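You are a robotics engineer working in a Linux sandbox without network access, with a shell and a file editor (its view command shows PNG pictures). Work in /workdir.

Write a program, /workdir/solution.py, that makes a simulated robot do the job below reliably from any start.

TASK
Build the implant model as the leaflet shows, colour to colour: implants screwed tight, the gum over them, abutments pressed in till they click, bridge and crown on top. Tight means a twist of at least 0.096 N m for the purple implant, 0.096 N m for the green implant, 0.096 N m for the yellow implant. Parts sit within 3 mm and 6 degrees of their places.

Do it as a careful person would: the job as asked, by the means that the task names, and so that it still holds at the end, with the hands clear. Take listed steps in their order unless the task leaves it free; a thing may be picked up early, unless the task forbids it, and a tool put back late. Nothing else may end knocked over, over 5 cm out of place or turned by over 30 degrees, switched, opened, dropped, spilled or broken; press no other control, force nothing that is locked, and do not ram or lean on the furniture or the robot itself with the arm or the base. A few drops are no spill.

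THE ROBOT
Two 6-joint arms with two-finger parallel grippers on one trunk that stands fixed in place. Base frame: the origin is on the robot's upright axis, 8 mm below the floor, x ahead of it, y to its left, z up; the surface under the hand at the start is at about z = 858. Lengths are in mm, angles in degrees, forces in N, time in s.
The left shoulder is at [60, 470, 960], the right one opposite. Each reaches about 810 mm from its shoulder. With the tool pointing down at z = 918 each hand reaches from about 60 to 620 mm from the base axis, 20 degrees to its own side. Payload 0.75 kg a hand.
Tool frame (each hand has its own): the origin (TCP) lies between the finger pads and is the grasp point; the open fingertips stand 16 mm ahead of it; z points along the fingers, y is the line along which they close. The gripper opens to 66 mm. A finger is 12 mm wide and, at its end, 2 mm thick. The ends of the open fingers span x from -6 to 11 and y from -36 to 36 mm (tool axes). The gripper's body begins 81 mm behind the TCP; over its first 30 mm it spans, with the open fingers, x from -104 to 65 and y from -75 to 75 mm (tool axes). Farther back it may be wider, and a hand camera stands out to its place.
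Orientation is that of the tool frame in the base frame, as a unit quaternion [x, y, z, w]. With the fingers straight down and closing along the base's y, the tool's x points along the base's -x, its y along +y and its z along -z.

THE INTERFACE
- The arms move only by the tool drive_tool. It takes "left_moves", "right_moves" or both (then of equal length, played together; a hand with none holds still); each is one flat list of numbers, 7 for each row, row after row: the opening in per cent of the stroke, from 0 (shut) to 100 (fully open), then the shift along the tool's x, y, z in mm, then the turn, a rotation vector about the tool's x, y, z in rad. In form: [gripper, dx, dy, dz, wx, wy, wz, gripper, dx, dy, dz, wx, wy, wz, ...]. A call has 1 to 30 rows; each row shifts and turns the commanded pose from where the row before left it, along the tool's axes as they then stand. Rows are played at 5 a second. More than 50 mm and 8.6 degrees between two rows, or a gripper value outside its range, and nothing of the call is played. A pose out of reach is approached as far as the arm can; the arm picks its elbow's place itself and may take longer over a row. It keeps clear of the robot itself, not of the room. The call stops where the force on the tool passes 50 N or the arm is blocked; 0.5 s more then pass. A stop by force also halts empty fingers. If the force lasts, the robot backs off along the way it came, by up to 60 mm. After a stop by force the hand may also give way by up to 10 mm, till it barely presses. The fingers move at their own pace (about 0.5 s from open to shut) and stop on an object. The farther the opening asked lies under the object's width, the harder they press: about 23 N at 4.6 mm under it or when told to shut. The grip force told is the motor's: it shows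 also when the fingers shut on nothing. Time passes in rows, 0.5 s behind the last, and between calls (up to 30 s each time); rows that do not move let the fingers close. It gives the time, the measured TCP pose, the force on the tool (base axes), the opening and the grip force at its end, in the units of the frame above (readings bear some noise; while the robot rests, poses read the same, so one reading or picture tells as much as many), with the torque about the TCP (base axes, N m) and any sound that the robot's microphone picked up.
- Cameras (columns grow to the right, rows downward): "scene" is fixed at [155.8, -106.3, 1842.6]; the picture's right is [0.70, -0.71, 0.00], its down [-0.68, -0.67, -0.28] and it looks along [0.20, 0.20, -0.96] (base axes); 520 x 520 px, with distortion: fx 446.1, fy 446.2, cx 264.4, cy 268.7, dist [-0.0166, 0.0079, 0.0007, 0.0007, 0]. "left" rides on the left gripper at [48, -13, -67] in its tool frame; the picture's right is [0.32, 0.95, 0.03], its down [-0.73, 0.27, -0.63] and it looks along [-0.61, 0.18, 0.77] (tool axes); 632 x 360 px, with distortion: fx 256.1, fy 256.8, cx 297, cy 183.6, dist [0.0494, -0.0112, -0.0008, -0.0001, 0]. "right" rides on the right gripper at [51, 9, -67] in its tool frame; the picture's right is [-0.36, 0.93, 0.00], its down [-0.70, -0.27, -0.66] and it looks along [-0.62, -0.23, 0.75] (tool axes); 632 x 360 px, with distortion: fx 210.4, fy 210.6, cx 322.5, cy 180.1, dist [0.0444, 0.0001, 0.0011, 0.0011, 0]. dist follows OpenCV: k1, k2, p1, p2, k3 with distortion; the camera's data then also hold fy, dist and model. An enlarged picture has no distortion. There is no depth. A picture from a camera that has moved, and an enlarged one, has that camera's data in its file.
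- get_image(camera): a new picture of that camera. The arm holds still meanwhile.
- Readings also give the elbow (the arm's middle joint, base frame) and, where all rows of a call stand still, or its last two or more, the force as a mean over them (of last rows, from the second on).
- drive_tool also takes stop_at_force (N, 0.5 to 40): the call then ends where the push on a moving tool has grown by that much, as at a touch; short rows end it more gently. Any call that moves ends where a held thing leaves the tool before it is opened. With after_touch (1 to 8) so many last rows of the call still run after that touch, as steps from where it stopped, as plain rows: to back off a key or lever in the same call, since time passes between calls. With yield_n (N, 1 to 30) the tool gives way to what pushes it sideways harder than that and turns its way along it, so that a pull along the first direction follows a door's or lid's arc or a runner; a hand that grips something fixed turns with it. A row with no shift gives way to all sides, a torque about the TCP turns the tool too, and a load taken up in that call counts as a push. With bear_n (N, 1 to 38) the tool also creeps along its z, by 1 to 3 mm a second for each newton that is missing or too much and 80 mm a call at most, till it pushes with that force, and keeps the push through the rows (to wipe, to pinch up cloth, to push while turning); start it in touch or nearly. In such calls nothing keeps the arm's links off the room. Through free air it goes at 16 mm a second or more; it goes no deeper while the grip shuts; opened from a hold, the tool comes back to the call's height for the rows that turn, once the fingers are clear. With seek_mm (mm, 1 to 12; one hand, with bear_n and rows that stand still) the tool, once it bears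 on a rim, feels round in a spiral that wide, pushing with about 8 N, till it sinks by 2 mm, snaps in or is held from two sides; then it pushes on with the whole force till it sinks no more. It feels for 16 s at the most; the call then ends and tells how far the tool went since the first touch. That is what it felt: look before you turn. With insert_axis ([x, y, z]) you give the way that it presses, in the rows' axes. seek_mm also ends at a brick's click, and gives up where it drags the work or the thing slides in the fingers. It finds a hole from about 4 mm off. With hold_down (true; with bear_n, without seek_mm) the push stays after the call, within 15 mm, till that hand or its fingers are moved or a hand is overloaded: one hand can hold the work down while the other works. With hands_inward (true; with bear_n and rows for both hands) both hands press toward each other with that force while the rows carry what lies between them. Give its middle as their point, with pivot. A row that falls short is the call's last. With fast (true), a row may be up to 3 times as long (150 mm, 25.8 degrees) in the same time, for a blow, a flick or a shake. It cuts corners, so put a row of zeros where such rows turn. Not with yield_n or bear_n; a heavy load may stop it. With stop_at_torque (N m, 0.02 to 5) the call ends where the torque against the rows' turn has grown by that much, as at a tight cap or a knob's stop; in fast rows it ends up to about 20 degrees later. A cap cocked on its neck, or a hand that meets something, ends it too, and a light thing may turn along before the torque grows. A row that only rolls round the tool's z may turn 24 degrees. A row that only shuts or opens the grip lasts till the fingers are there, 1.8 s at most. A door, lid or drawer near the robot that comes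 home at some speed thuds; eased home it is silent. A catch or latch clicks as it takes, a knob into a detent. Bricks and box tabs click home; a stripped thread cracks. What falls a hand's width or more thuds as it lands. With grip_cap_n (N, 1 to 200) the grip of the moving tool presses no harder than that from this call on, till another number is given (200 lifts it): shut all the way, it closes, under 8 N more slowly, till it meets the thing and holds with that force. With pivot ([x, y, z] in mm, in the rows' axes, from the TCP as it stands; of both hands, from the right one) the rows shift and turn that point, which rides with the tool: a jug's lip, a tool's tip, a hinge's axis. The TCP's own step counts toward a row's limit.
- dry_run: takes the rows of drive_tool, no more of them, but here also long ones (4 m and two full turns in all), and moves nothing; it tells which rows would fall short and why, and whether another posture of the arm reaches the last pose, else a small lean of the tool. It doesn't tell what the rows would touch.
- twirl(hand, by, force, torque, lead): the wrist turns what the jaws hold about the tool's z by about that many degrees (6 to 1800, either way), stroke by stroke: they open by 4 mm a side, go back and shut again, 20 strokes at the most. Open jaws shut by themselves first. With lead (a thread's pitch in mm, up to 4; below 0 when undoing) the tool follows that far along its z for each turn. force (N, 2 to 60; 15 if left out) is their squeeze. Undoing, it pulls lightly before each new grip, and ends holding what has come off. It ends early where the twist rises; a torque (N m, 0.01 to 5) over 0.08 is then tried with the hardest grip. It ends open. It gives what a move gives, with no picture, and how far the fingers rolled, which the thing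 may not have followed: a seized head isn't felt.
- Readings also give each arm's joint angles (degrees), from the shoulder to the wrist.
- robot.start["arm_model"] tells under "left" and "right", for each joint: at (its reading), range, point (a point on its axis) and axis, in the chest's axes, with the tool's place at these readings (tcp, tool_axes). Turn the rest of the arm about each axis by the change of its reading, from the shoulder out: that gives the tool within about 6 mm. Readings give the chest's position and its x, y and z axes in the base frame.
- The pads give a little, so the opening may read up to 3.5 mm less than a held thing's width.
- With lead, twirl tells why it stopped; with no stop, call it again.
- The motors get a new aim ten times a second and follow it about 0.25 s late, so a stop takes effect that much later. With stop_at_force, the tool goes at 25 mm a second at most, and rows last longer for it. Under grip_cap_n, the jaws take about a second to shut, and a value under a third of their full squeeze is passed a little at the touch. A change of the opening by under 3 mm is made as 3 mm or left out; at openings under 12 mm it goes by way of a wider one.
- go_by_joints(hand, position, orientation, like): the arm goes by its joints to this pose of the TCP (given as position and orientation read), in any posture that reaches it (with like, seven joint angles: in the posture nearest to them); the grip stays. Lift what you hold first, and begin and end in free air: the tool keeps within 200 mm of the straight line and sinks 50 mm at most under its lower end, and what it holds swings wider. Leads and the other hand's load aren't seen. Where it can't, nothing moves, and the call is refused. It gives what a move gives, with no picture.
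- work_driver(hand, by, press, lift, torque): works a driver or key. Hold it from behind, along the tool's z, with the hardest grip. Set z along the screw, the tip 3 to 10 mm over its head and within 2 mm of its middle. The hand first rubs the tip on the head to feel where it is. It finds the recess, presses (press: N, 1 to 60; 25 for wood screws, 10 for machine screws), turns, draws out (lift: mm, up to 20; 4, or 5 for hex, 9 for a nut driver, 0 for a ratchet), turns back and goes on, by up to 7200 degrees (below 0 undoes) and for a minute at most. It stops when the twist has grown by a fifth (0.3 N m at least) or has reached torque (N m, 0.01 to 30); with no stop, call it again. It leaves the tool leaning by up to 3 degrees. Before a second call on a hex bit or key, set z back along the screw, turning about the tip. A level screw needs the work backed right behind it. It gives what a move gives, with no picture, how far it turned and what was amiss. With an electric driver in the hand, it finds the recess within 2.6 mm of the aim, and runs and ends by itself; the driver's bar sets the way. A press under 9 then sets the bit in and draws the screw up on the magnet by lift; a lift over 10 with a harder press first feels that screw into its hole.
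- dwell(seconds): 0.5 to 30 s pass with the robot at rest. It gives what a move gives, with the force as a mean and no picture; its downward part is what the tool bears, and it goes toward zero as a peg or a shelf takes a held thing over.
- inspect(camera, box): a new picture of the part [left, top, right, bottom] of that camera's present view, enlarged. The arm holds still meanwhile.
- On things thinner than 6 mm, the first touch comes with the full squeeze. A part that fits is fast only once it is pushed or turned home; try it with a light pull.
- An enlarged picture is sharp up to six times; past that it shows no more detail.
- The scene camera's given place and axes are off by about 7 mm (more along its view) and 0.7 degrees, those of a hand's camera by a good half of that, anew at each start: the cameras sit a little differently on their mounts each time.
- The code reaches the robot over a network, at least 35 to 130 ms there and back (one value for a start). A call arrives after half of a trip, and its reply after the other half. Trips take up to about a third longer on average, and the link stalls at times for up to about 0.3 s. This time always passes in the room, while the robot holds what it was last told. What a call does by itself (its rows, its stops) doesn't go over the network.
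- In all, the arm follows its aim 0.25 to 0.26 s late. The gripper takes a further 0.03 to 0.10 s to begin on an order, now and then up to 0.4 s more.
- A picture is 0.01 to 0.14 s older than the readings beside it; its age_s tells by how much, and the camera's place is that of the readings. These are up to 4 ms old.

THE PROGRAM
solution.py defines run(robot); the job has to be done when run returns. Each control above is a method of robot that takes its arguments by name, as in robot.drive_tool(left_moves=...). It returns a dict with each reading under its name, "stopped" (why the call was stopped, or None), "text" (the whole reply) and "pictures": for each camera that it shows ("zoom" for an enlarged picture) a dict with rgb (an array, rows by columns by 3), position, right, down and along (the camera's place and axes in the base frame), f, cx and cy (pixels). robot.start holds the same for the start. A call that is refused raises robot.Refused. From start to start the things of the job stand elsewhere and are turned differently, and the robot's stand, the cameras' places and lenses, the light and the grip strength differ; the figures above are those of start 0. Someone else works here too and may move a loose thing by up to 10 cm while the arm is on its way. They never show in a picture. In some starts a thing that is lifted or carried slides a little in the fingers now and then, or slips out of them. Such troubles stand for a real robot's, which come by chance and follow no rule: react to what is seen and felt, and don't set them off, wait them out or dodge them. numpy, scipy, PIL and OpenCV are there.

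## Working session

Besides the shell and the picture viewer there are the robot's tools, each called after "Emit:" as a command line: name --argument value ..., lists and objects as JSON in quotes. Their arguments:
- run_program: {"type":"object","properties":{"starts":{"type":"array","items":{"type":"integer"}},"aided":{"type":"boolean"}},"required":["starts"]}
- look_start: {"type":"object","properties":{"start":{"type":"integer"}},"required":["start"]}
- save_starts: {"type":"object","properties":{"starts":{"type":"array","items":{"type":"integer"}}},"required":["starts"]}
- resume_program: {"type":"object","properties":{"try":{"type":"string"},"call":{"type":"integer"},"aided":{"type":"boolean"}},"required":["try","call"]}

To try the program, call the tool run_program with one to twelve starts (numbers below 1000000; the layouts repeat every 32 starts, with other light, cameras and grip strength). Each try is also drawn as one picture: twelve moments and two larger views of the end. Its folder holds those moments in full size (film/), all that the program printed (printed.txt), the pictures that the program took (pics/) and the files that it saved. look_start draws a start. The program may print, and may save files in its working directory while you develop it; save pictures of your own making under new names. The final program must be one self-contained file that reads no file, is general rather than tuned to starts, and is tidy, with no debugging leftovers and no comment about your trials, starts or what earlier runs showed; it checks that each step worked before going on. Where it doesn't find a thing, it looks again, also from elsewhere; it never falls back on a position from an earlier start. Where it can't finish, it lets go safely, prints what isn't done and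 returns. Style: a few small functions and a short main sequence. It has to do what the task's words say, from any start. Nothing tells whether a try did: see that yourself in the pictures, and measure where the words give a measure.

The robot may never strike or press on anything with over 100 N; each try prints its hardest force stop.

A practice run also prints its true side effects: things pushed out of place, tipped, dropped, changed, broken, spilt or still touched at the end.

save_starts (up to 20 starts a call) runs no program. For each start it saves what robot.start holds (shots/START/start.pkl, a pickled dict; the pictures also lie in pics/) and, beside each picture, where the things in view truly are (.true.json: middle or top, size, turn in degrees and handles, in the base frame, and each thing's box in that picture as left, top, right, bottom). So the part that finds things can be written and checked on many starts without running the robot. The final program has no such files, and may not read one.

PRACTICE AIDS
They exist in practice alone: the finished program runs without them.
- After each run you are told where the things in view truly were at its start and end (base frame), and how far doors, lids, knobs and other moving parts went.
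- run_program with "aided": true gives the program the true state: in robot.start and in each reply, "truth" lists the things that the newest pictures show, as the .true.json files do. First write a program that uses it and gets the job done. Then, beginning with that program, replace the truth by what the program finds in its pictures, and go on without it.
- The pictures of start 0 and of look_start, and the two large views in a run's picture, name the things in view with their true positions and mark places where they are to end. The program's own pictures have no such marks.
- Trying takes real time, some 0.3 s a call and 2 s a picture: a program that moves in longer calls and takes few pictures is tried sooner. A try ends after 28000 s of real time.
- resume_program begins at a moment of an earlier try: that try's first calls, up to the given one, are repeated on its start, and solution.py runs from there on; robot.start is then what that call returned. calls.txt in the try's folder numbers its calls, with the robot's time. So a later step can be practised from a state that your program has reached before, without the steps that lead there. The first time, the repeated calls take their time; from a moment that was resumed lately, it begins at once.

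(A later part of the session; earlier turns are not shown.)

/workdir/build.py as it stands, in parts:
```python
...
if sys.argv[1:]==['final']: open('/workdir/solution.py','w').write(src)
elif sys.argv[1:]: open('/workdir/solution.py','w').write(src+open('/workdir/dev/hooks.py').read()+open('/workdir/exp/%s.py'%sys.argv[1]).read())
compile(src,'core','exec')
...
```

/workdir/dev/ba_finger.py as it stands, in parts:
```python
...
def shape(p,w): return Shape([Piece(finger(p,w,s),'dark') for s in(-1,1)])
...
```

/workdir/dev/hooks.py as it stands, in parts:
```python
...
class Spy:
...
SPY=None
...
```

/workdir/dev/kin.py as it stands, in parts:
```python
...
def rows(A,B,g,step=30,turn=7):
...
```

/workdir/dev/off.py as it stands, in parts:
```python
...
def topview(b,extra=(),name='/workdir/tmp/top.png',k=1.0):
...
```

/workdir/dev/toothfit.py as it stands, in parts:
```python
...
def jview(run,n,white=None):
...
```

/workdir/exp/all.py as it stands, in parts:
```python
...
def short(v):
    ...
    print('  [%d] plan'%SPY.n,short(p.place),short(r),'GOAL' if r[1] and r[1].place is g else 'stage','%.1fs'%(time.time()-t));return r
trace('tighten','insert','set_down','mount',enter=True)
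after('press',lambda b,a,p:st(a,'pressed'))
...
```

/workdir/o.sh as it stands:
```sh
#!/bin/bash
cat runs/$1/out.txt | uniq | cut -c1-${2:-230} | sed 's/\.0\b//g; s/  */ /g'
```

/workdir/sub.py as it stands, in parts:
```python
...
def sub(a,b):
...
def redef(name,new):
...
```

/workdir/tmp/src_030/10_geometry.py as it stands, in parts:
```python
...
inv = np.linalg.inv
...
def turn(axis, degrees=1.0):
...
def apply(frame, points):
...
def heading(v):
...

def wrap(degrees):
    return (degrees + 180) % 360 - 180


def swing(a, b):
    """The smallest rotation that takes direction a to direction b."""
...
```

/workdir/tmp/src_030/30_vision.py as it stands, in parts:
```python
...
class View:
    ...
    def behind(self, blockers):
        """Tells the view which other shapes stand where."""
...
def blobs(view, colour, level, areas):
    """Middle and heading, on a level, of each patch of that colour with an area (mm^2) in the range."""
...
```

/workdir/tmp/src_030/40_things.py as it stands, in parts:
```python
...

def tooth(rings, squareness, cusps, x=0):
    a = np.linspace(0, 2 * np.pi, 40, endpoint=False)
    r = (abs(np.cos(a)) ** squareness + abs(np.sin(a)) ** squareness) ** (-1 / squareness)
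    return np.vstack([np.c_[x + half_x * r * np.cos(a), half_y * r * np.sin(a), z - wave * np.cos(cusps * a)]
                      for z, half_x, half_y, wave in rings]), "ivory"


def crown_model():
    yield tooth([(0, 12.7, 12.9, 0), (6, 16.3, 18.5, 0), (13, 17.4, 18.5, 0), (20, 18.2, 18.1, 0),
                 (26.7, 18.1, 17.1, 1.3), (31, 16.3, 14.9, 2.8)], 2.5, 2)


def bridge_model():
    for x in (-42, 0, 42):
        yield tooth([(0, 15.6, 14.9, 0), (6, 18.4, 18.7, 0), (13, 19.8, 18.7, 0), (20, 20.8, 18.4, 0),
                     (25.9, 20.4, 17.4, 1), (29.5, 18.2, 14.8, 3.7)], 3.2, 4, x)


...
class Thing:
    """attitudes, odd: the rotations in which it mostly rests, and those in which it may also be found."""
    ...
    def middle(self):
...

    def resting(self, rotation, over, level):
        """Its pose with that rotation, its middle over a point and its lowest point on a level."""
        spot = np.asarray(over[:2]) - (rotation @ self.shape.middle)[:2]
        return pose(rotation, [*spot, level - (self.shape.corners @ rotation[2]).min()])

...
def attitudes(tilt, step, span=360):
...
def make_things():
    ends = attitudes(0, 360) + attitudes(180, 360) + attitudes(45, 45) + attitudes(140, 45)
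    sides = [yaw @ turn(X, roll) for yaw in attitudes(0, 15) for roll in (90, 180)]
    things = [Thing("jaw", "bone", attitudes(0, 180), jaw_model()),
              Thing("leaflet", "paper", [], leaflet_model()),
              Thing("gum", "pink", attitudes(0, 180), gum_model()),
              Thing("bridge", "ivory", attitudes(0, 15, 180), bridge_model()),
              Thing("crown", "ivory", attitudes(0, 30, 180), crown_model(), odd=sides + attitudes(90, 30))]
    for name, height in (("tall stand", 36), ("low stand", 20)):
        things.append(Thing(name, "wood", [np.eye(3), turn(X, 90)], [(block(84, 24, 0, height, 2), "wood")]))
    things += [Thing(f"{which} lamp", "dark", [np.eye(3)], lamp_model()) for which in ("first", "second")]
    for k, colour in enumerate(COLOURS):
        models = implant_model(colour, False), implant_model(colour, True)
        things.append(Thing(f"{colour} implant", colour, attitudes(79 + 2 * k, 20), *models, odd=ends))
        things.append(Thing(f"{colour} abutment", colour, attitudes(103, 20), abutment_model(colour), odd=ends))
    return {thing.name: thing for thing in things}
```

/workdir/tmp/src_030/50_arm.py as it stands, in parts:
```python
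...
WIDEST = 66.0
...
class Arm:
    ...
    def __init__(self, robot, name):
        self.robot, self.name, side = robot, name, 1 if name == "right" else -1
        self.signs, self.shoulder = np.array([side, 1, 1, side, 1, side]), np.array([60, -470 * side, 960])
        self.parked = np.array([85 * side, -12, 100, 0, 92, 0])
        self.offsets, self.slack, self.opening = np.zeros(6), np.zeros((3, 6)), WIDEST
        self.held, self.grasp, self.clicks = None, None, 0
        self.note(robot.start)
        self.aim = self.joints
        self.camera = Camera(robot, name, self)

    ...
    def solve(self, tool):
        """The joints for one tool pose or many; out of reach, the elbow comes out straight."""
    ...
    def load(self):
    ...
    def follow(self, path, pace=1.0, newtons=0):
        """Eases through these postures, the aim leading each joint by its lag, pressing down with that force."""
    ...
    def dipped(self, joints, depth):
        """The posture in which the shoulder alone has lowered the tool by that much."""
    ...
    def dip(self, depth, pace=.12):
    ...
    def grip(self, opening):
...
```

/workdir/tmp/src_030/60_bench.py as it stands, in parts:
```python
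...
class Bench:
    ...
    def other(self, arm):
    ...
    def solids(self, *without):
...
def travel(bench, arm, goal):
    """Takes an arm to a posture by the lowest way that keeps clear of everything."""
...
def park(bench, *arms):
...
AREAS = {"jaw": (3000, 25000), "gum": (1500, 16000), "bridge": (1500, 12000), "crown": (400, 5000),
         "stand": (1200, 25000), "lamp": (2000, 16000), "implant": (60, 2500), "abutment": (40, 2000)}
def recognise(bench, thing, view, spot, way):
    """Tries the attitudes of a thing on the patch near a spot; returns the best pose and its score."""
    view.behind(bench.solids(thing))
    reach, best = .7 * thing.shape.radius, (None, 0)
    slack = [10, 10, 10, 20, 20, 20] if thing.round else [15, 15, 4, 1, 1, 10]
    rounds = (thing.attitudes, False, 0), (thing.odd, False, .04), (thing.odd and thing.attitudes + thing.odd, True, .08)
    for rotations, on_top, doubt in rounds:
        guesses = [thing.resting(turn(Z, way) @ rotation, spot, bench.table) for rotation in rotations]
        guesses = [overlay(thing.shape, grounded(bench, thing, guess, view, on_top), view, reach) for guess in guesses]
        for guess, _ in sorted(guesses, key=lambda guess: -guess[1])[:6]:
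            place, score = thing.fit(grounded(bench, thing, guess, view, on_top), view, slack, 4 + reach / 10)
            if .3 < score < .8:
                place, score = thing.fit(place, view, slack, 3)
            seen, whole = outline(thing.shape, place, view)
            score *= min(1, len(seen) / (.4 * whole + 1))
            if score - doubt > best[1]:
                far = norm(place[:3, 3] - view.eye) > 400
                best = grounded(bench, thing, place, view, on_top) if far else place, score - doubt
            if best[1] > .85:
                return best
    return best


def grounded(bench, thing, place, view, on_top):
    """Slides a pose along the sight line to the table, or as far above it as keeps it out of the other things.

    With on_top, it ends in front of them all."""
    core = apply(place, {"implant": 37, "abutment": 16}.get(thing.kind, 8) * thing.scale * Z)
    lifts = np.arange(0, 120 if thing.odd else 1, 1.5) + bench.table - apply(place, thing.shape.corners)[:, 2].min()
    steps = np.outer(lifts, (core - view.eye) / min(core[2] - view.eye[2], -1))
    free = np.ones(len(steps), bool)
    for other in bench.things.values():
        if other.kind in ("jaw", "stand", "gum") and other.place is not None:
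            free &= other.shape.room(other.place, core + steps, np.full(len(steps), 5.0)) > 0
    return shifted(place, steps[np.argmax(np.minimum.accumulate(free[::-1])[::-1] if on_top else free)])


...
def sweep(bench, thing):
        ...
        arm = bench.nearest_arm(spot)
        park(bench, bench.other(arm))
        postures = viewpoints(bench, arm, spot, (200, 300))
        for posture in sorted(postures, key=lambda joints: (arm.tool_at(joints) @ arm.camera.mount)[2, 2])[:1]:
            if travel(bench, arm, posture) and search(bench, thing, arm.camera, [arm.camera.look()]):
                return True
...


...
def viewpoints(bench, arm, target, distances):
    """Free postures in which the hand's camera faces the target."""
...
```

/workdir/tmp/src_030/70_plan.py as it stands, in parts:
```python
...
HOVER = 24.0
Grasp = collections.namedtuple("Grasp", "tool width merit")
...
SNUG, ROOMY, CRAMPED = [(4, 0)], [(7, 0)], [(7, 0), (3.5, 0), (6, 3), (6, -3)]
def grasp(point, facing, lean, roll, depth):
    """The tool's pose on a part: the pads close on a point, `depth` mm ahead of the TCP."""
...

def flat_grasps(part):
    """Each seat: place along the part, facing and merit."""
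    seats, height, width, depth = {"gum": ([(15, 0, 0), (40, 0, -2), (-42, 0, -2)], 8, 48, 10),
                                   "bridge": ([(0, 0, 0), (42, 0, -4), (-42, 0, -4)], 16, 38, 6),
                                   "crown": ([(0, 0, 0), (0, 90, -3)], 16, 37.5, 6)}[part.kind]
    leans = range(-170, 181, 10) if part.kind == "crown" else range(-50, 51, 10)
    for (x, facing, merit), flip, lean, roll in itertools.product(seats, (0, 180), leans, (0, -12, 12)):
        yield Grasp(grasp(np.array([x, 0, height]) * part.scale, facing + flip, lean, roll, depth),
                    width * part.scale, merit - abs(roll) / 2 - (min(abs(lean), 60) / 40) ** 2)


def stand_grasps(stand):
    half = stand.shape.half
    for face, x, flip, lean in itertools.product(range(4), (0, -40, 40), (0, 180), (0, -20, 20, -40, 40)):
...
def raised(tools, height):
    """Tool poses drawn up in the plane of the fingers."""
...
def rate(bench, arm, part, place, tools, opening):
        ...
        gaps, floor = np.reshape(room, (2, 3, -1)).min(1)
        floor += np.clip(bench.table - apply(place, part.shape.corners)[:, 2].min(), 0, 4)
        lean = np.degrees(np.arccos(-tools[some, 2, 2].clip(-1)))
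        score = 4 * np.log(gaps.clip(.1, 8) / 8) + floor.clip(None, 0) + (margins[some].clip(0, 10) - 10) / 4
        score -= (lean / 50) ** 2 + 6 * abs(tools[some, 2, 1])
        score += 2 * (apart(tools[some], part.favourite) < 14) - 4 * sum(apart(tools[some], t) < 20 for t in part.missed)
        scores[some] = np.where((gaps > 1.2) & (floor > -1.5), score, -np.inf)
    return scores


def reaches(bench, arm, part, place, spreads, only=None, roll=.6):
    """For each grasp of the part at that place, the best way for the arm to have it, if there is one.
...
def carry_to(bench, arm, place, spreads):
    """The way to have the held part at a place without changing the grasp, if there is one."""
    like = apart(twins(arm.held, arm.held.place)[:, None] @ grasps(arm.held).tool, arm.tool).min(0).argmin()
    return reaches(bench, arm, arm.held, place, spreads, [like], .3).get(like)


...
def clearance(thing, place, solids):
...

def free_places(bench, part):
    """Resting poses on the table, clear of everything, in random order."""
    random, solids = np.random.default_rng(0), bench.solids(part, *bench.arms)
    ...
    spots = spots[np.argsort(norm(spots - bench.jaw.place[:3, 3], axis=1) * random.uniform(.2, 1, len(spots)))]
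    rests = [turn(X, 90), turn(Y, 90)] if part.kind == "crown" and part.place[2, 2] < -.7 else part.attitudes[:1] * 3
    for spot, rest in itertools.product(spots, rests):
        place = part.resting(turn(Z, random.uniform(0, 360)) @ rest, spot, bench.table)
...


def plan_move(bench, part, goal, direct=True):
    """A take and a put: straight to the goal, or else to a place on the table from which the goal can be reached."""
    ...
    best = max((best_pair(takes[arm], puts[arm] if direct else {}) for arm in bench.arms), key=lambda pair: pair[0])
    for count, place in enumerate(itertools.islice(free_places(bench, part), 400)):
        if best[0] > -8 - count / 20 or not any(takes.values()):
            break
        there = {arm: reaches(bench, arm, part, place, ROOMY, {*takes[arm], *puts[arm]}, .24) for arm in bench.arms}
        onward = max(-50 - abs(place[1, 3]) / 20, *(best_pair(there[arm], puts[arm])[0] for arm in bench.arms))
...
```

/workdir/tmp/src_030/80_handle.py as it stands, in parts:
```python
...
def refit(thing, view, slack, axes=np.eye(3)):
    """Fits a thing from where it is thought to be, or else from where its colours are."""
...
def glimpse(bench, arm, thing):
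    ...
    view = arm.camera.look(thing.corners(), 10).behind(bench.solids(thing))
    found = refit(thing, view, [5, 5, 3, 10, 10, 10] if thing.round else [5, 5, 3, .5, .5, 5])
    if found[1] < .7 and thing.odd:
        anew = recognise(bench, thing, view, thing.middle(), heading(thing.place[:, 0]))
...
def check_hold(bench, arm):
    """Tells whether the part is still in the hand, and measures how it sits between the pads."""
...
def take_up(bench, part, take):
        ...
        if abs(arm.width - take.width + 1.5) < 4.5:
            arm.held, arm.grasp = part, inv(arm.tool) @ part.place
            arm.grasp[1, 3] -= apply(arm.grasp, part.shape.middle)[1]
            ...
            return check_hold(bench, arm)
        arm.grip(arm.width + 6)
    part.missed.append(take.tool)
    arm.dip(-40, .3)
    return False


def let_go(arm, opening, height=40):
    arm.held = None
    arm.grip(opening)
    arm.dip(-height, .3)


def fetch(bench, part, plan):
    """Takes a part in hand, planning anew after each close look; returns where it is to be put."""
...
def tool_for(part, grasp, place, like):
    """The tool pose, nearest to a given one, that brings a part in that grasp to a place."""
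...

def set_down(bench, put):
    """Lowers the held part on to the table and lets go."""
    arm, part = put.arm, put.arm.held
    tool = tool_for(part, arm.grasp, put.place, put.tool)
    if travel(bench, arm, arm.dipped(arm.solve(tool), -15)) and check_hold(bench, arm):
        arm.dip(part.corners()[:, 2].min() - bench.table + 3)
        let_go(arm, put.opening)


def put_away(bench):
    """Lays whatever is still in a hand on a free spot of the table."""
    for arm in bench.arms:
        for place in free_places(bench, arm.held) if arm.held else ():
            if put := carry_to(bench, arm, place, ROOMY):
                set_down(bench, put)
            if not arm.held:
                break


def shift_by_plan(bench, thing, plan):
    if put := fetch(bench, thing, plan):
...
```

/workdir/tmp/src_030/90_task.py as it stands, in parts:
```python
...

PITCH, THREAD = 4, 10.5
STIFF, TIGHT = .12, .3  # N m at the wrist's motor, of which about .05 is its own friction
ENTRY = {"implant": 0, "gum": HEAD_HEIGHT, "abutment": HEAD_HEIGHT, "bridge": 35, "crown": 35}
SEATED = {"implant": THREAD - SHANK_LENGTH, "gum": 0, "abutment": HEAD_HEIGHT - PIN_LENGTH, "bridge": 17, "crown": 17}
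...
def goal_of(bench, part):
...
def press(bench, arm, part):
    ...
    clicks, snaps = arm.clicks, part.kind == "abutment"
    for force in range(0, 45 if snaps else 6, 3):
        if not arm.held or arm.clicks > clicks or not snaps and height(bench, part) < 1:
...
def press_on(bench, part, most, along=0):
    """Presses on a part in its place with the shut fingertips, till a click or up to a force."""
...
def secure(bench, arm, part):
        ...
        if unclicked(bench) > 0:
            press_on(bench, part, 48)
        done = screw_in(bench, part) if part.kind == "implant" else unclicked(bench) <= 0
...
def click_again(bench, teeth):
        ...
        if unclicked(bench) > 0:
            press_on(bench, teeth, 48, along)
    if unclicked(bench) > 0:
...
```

View /workdir/tmp/m.png

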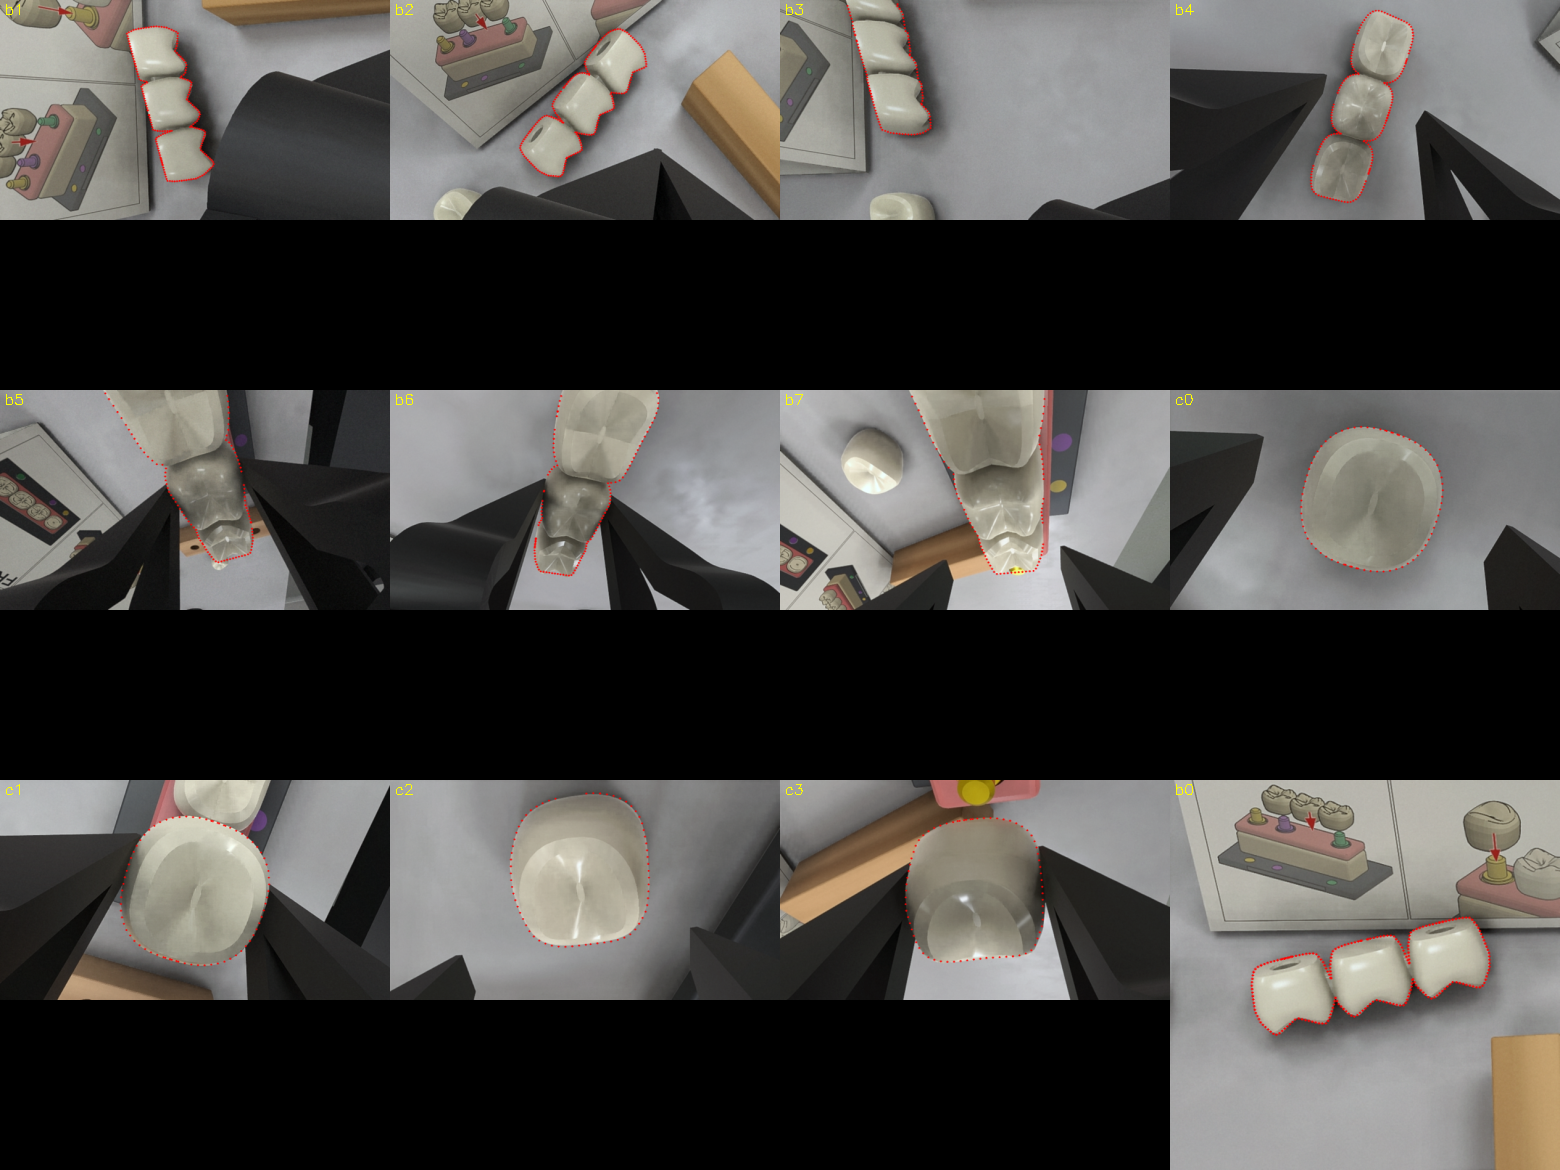

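```bash
cd /workdir; python - <<'EOF'
from sub import *
redef('tooth','''def tooth(rings, squareness, cusps, x=0):
    """Two halves with the groove between them. Each ring: height, half length, half width and waviness."""
    for side in (0, 180):
        a = np.radians(np.linspace(-99, 99, 23) + side + 90 * (cusps == 2))
        r = (abs(np.cos(a)) ** squareness + abs(np.sin(a)) ** squareness) ** (-1 / squareness)
        yield np.vstack([np.c_[x + half_x * r * np.cos(a), half_y * r * np.sin(a), z - wave * np.cos(cusps * a)]
                         for z, half_x, half_y, wave in rings]), "ivory"
''')
redef('crown_model','''def crown_model():
    yield from tooth([(0, 12.5, 13.1, 0), (5, 16.1, 18.4, 0), (12, 17.5, 18.4, 0), (19, 18.3, 18.1, 0),
                      (25.5, 18.2, 17.2, 1.1), (30.3, 16.5, 14.9, 2.8)], 2.6, 2)
''')
redef('bridge_model','''def bridge_model():
    for x in (-42, 0, 42):
        yield from tooth([(0, 17, 16.6, 0), (5, 19.1, 18.9, 0), (12, 20.3, 18.9, 0), (19, 21.3, 18.5, 0),
                          (24.5, 20.4, 17.3, 1.5), (28.1, 16.7, 14.6, 4.6)], 3.2, 4, x)
''')
sub('''Thing("bridge", "ivory", attitudes(0, 15, 180), bridge_model()),''','''Thing("bridge", "ivory", attitudes(0, 15, 180), bridge_model(), odd=sides),''')
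sub('for roll in (90, 180)]','for roll in (90, 120, 180)]')
redef('flat_grasps','''def flat_grasps(part):
    """Across the part; a bridge also from top to bottom. Each seat: place along the part, facing and merit."""
    seats, height, width, depth = {"gum": ([(15, 0, 0), (40, 0, -2), (-42, 0, -2)], 8, 48, 10),
                                   "bridge": ([(0, 0, 0), (42, 0, -4), (-42, 0, -4)], 16, 38, 6),
                                   "crown": ([(0, 0, 0), (0, 90, -3)], 16, 37.5, 6)}[part.kind]
    leans = range(-50, 51, 10) if part.kind == "gum" else range(-170, 181, 10)
    for (x, facing, merit), flip, lean in itertools.product(seats, (0, 180), leans):
        point, merit = np.array([x, 0, height]) * part.scale, merit - (min(abs(lean), 60) / 40) ** 2
        for roll in (0, -12, 12):
            yield Grasp(grasp(point, facing + flip, lean, roll, depth), width * part.scale, merit - abs(roll) / 2)
        if part.kind == "bridge":
            yield Grasp(grasp(point, flip, lean, 90, 10), 31 * part.scale, merit)
''')
sub('''        score = 4 * np.log(gaps.clip(.1, 8) / 8) + floor.clip(None, 0) + (margins[some].clip(0, 10) - 10) / 4
''','''        score = 4 * np.log(gaps.clip(1, 8) / 8) + 5 * (gaps - 1).clip(None, 0) + floor.clip(None, 0)
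        score += (margins[some].clip(0, 10) - 10) / 4
''')
sub('(gaps > 1.2) & (floor > -1.5)','(gaps > -3) & (floor > -1.5)')
sub('''def free_places(bench, part):
    """Resting poses on the table, clear of everything, in random order."""''','''def toppled(part):
    """By how many degrees a bridge has rolled over, if it is too far to be set upright in one go."""
    roll = abs(heading(part.place[2, 2:0:-1]))
    return roll if part.kind == "bridge" and roll > 50 else 0


def rests(part):
    """How to lay a part down: as it mostly lies, or else a step nearer to that, from which it may topple on."""
    if part.kind == "crown" and part.place[2, 2] < -.7:
        return [turn(X, 90), turn(Y, 90)]
    return [turn(X, max(toppled(part) - 56, 0)) @ part.attitudes[0]] * 3


def free_places(bench, part):
    """Poses on the table, clear of everything, in random order."""''')
sub('''    rests = [turn(X, 90), turn(Y, 90)] if part.kind == "crown" and part.place[2, 2] < -.7 else part.attitudes[:1] * 3
    for spot, rest in itertools.product(spots, rests):''','''    for spot, rest in itertools.product(spots, rests(part)):''')
sub('[like], .3).get(like)','[like], .9 if toppled(arm.held) else .3).get(like)')
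sub('''    for count, place in enumerate(itertools.islice(free_places(bench, part), 400)):''','''    roll = .9 if toppled(part) else .24
    for count, place in enumerate(itertools.islice(free_places(bench, part), 400)):''')
sub('*puts[arm]}, .24)','*puts[arm]}, roll)')
redef('let_go','''def let_go(arm, opening, height=40):
    arm.held = None
    arm.grip(opening)
    if abs(arm.tool[2, 1]) > .3:
        arm.follow([arm.solve(raised(arm.tool, HOVER))], .2)
    arm.dip(-height, .3)
''')
sub('''        arm.grip(arm.width + 6)
    part.missed.append(take.tool)
    arm.dip(-40, .3)
''','''    part.missed.append(take.tool)
    let_go(arm, min(arm.width + 6, take.opening))
''')
sub('''    slack = [10, 10, 10, 20, 20, 20] if thing.round else [15, 15, 4, 1, 1, 10]
''','')
sub('''    for rotations, on_top, doubt in rounds:
''','''    for rotations, on_top, doubt in rounds:
        slack = [10, 10, 10, 20, 20, 20] if thing.round or doubt else [15, 15, 4, 1, 1, 10]
''')
sub('''    found = refit(thing, view, [5, 5, 3, 10, 10, 10] if thing.round else [5, 5, 3, .5, .5, 5])
''','''    level = not thing.round and abs(thing.place[2, :3]).max() > .998
    found = refit(thing, view, [5, 5, 3, .5, .5, 5] if level else [5, 5, 3, 10, 10, 10])
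''')
sub('''        park(bench, bench.other(arm))
        postures = viewpoints(bench, arm, spot, (200, 300))''','''        park(bench, bench.other(arm))
        arm.opening = WIDEST
        postures = viewpoints(bench, arm, spot, (200, 300))''')
EOF
python build.py all; cd dev; python - <<'EOF'
from toothfit import *
b=load('030_start21');p=b.things['bridge']
v=jview('030_start21',935,np.median(b.scene.whites,0));v.camera=b.scene.mount;v.eye=v.camera[:3,3]
t=time.time()
for spot,way in blobs(v.behind(b.solids(p)),'ivory',b.table+16,AREAS['bridge']):
    r=recognise(b,p,v,spot,way);print(short(r),time.time()-t)
p.place=r[0];print(toppled(p))
for k in range(3):
    t=time.time();g=goal_of(b,p);take,put=plan_move(b,p,g)
    if not take: print('none');break
    print(take.score,take.arm.name,short(take.tool),take.tool[2,1],take.width,'|',put.score,short(put.place),put.tool[2,1],put.place is g,time.time()-t)
    p.place=put.place;p.place=p.resting(turn(Z,heading(p.place[:,0]))@turn(X,93 if toppled(p) else 0),p.middle(),b.table)
b=load('030_start3',591);p=b.things['yellow abutment'];take,put=plan_move(b,p,goal_of(b,p));print(take.score,take.arm.name,short(take.tool),take.opening,put.score)
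EOF
```

```text
([613.9 128.4 879. ] t123.9/177 h-93.6 0.84) 0.8654618263244629
123.85227203971307
-3.8006912003216247 left [595.5 132.8 878.5] t146.1/-4 h-93.6 -0.5570424795755871 30.475003339651142 | -2.5154008100657963 [529.4 136.8 865.7] t67.9/33 h123.0 0.3769959401812538 False 5.882018089294434
-0.6565537214477637 left [542.8 143.7 879.1] t169.6/-74 h123.6 -0.05233595624294397 30.475003339651142 | -7.602555456864367 [493.6 151.2 860.2] t37.0/-106 h-15.5 0.7986355100472929 False 7.357638597488403
-8.10551147423337 left [445.  154.6 868.6] t140.0/-16 h-15.5 0.0 37.356455706669145 | -6.639925039549492 [ 404.8 -103.8  923.2] t0.4/-59 h-104.0 0.004999399463912185 True 13.871402025222778
-15.522526617622647 left [464.5 -45.4 869.9] t144.5/-101 h-100.8 27.07371304733552 -1.4041000000000003
```

```bash
cd /workdir/dev; timeout 570 python - <<'EOF'
from off import *
rng=np.random.default_rng(1);ims=[]
for run in ('030_start3','030_start21','030_start16','030_start5'):
    b=load(run,0);bad=[];n=0;poor=0
    for name in ('yellow abutment','purple implant','crown','bridge','gum'):
        p=b.things[name];keep=p.place;solids=b.solids(p,*b.arms);k=0
        while k<70:
            spot=b.jaw.place[:3,3]+rng.uniform([-130,-300,0],[230,350,0])
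            pl=p.resting(turn(Z,rng.uniform(0,360))@p.attitudes[0],spot,b.table)
            c=clearance(p,pl,solids)
            if c<0 or (c>15 and rng.random()<.8): continue
            k+=1;n+=1;p.place=pl
            s=max([r.score for arm in b.arms for r in reaches(b,arm,p,pl,CRAMPED).values()],default=None)
            if s is None:
                near=min((t for t in b.things.values() if t is not p and t.place is not None),key=lambda t:clearance(p,pl,[(t.shape,t.place)]))
                bad.append((p.kind,near.kind,round(c),p.middle()))
            elif s<-12: poor+=1
        p.place=keep
    print(run,n,'poor',poor,'none',len(bad),collections.Counter((a,k) for a,k,c,m in bad).most_common(9))
    topview(b,[m for *_,m in bad],'/workdir/tmp/t%d.png'%len(ims),.6);ims.append(1)
EOF
cd ..; python mont.py tmp/m.png 2 600 tmp/t[0-3].png
```

```text
(no output)
```

View /workdir/tmp/m.png

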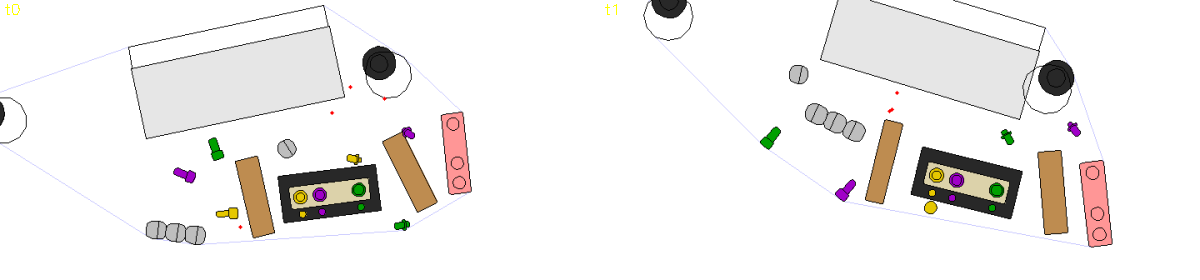

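```bash
cd /workdir; python - <<'EOF'
import cv2
im=cv2.imread('runs/030_start5/film.png');print(im.shape)
h=im.shape[0];cv2.imwrite('tmp/m.png',im[int(h*.52):])
EOF
grep -h "tw " runs/030_start{5,11,16}/out.txt | cut -c1-130 | head -24
```

```text
(1000, 1280, 3)
   tw 7 15 23 19 16 28 20 19 34 27 -> 1 level -30.0 z 37 w 21.3 jaw [443.  -28.5] -77.5
   tw -7 -14 15 16 17 26 28 26 25 22 19 -> 1 level -30.0 z 39 w 21.8 jaw [440.8 -25.4] -77.1
   tw 7 -2 6 18 30 31 33 -> 2 level -30.0 z 38 w 21.6 jaw [440.2 -24.2] -79.1
   tw 8 14 24 24 22 23 18 33 20 29 -> 1 level -30.0 z 40 w 21.4 jaw [435.  -27.3] -79.1
   tw 1 -1 1 33 -> 2 level -30.0 z 39 w 21.1 jaw [434.3 -28.6] -79.7
   tw 9 3 5 13 11 16 18 20 19 18 21 20 19 19 -> 1 level -30.0 z 39 w 21.0 jaw [428.7 -29.8] -82.5
   tw 32 -> 2 level -30.0 z 40 w 21.7 jaw [428.1 -30.5] -83.1
   tw 11 7 5 8 15 17 15 18 16 17 20 21 22 -> 1 level -30.0 z 38 w 21.1 jaw [ 424.5 -128.2] -94.5
   tw 22 35 35 -> 2 level -30.0 z 40 w 21.3 jaw [ 424.4 -128.6] -94.5
   tw 10 7 10 9 12 10 18 21 25 26 27 29 24 42 -> 2 level -30.0 z 38 w 21.1 jaw [ 422.4 -128.1] -93.8
   tw 9 40 -> 2 level -30.0 z 38 w 20.8 jaw [ 422.8 -128.7] -93.8
   tw 9 5 4 10 14 17 21 22 23 17 22 26 21 -> 1 level -30.0 z 40 w 20.8 jaw [ 420.5 -128.9] -94.8
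   tw 28 32 32 -> 2 level -30.0 z 39 w 21.6 jaw [ 420.6 -129.1] -94.8
   tw 4 10 12 18 19 18 16 20 25 24 24 31 -> 1 level -30.0 z 40 w 22.4 jaw [361.8 -66. ] -95.8
   tw 44 -> 2 level -30.0 z 38 w 22.4 jaw [362.  -66.4] -96.4
   tw 6 11 19 18 23 21 21 23 18 25 22 -> 1 level -30.0 z 39 w 21.9 jaw [361.7 -66.9] -96.2
   tw 65 -> 2 level -30.0 z 41 w 22.4 jaw [361.6 -67. ] -96.3
   tw 10 17 15 17 16 18 11 21 22 27 25 25 37 49 -> 2 level -30.0 z 39 w 21.3 jaw [361.4 -68.9] -96.4
   tw 70 -> 2 level -30.0 z 39 w 21.9 jaw [360.9 -69.6] -96.7
```

View /workdir/tmp/m.png

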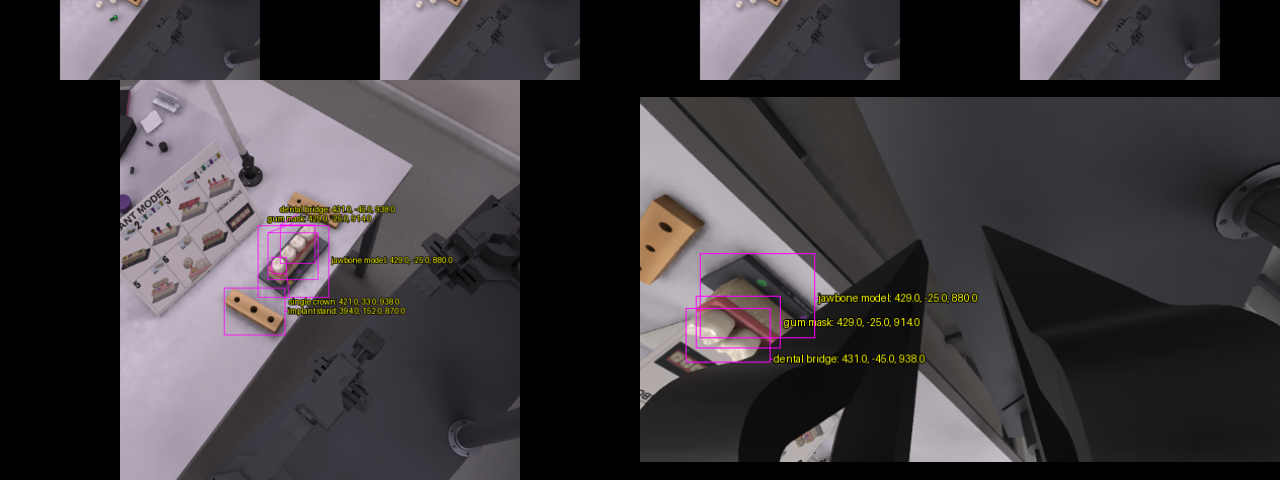

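```bash
cd /workdir; python - <<'EOF'
from sub import *
sub('''            press_on(bench, part, 48)''','''            press_on(bench, part, CLICK_FORCE)''')
sub('''press_on(bench, teeth, 48, along)''','''press_on(bench, teeth, CLICK_FORCE, along)''')
sub('range(0, 45 if snaps else 6, 3)','range(0, CLICK_FORCE if snaps else 6, 3)')
sub('PITCH, THREAD = 4, 10.5\n','PITCH, THREAD = 4, 10.5\nCLICK_FORCE = 45\n')
sub('self.held, self.grasp, self.clicks = None, None, 0','self.held, self.grasp, self.source, self.clicks = None, None, None, 0')
sub('arm.held, arm.grasp = part, inv(arm.tool) @ part.place','arm.held, arm.grasp, arm.source = part, inv(arm.tool) @ part.place, take')
redef('set_down','''def set_down(bench, put):
    """Lowers the held part to a resting place and lets go."""
    arm, part = put.arm, put.arm.held
    tool = tool_for(part, arm.grasp, put.place, put.tool)
    if travel(bench, arm, arm.dipped(arm.solve(tool), -15)) and check_hold(bench, arm):
        arm.dip(part.lowest(part.place) - part.lowest(put.place) + 3)
        let_go(arm, put.opening)
''')
redef('put_away','''def put_away(bench):
    """Lays whatever is still in a hand on a free spot of the table, or else where it came from."""
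    for arm in bench.arms:
        for place in itertools.islice(free_places(bench, arm.held), 400) if arm.held else ():
            if put := carry_to(bench, arm, place, ROOMY):
                set_down(bench, put)
            if not arm.held:
                break
        if arm.held:
            set_down(bench, arm.source)
''')
sub('''    def resting(self''','''    def lowest(self, place):
        return apply(place, self.shape.corners)[:, 2].min()

    def resting(self''')
sub('bench.table - apply(place, thing.shape.corners)[:, 2].min()','bench.table - thing.lowest(place)')
sub('bench.table - apply(place, part.shape.corners)[:, 2].min()','bench.table - part.lowest(place)')
sub('''def wrap(degrees):
    return (degrees + 180) % 360 - 180


''','')
s=open('dev/hooks.py').read()
if 'def wrap' not in s: open('dev/hooks.py','a').write('\ndef wrap(d): return (d+180)%360-180\n')
EOF
cat exp/all.py > exp/chaos.py; cat > exp/chaos_tail.py <<'EOF'

DROPPED={};RNG=None;CHANCE=dict(implant=.3,abutment=.45,gum=.9,bridge=.9,crown=.9)
_ga=Spy.__getattr__
def ga(s,name):
    f=_ga(s,name)
    if name!='drive_tool': return f
    def g(**k):
        global RNG
        key=[n for n in k if n.endswith('_moves')][0];arm=B.arms[key[0]=='r'];rows=np.reshape(k[key],(-1,7))
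        if RNG is None: RNG=np.random.default_rng(int(abs(s.start['left_position'][0])*10)+SEED)
        if arm.held and arm.held.kind!='stand' and len(rows)>6 and arm.held not in DROPPED and RNG.random()<.45:
            DROPPED[arm.held]=1
            if RNG.random()<CHANCE[arm.held.kind]:
                i=RNG.integers(0,len(rows)-2);rows[i:,0]=min(100,(arm.width+14)/.66);rows=np.vstack([rows,np.zeros((3,7))])[:30];rows[i+4:,0]=0
                print('  CHAOS drop',arm.held.name,SPY.n+1,sys._getframe(3).f_code.co_name,'row',i,'of',len(rows));k[key]=rows.ravel().tolist()
                r=f(**k);r['text']+=' left the tool';return r
        return f(**k)
    return g
Spy.__getattr__=ga
_mount=mount
def mount(b,p):
    need={'abutment':[p.colour+' implant'],'bridge':['purple abutment','green abutment'],'crown':['yellow abutment']}.get(p.kind,[])
    if any(b.things[n].level is None for n in need): return print('SKIP',p.name)
    try: _mount(b,p)
    except Trouble as e:
        put_away(b)
        if 'not found' in str(e): p.place=None;p.level=None
EOF
(cat exp/all.py exp/chaos_tail.py; echo "SEED=0") > exp/chaos.py; python build.py chaos; cat s.sh
```

```text
#!/bin/bash
# short digest of a run: only the unusual lines
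for r in "$@"; do echo "== $r"; ./o.sh $r 170 | grep -v -e SNAPSHOT -e ' V ' -e '\] grasp' -e '^ *= ' -e pressed -e 'insert -> True' -e 'tighten(' -e 'tighten -> True' -e 'plan \[' -e 'press(.*True' -e longest -e 'sits(.*True' -e '^ *tw ' -e 'heard: snap$' -e 'stops so far' -e 'lamp scene' -e '^scale' -e 'insert(' -e 'set_down(' | sed -e 's/^\[\([0-9]*\) [0-9]*s\] mount(\(.\)[a-z]* \(.\).*/@\1\2\3/' -e 's/^\[\([0-9]*\) [0-9]*s\] mount(\(.*\))/@\1\2/' | awk '/^@/{printf "%s ",$0;next}{print}'; done
```

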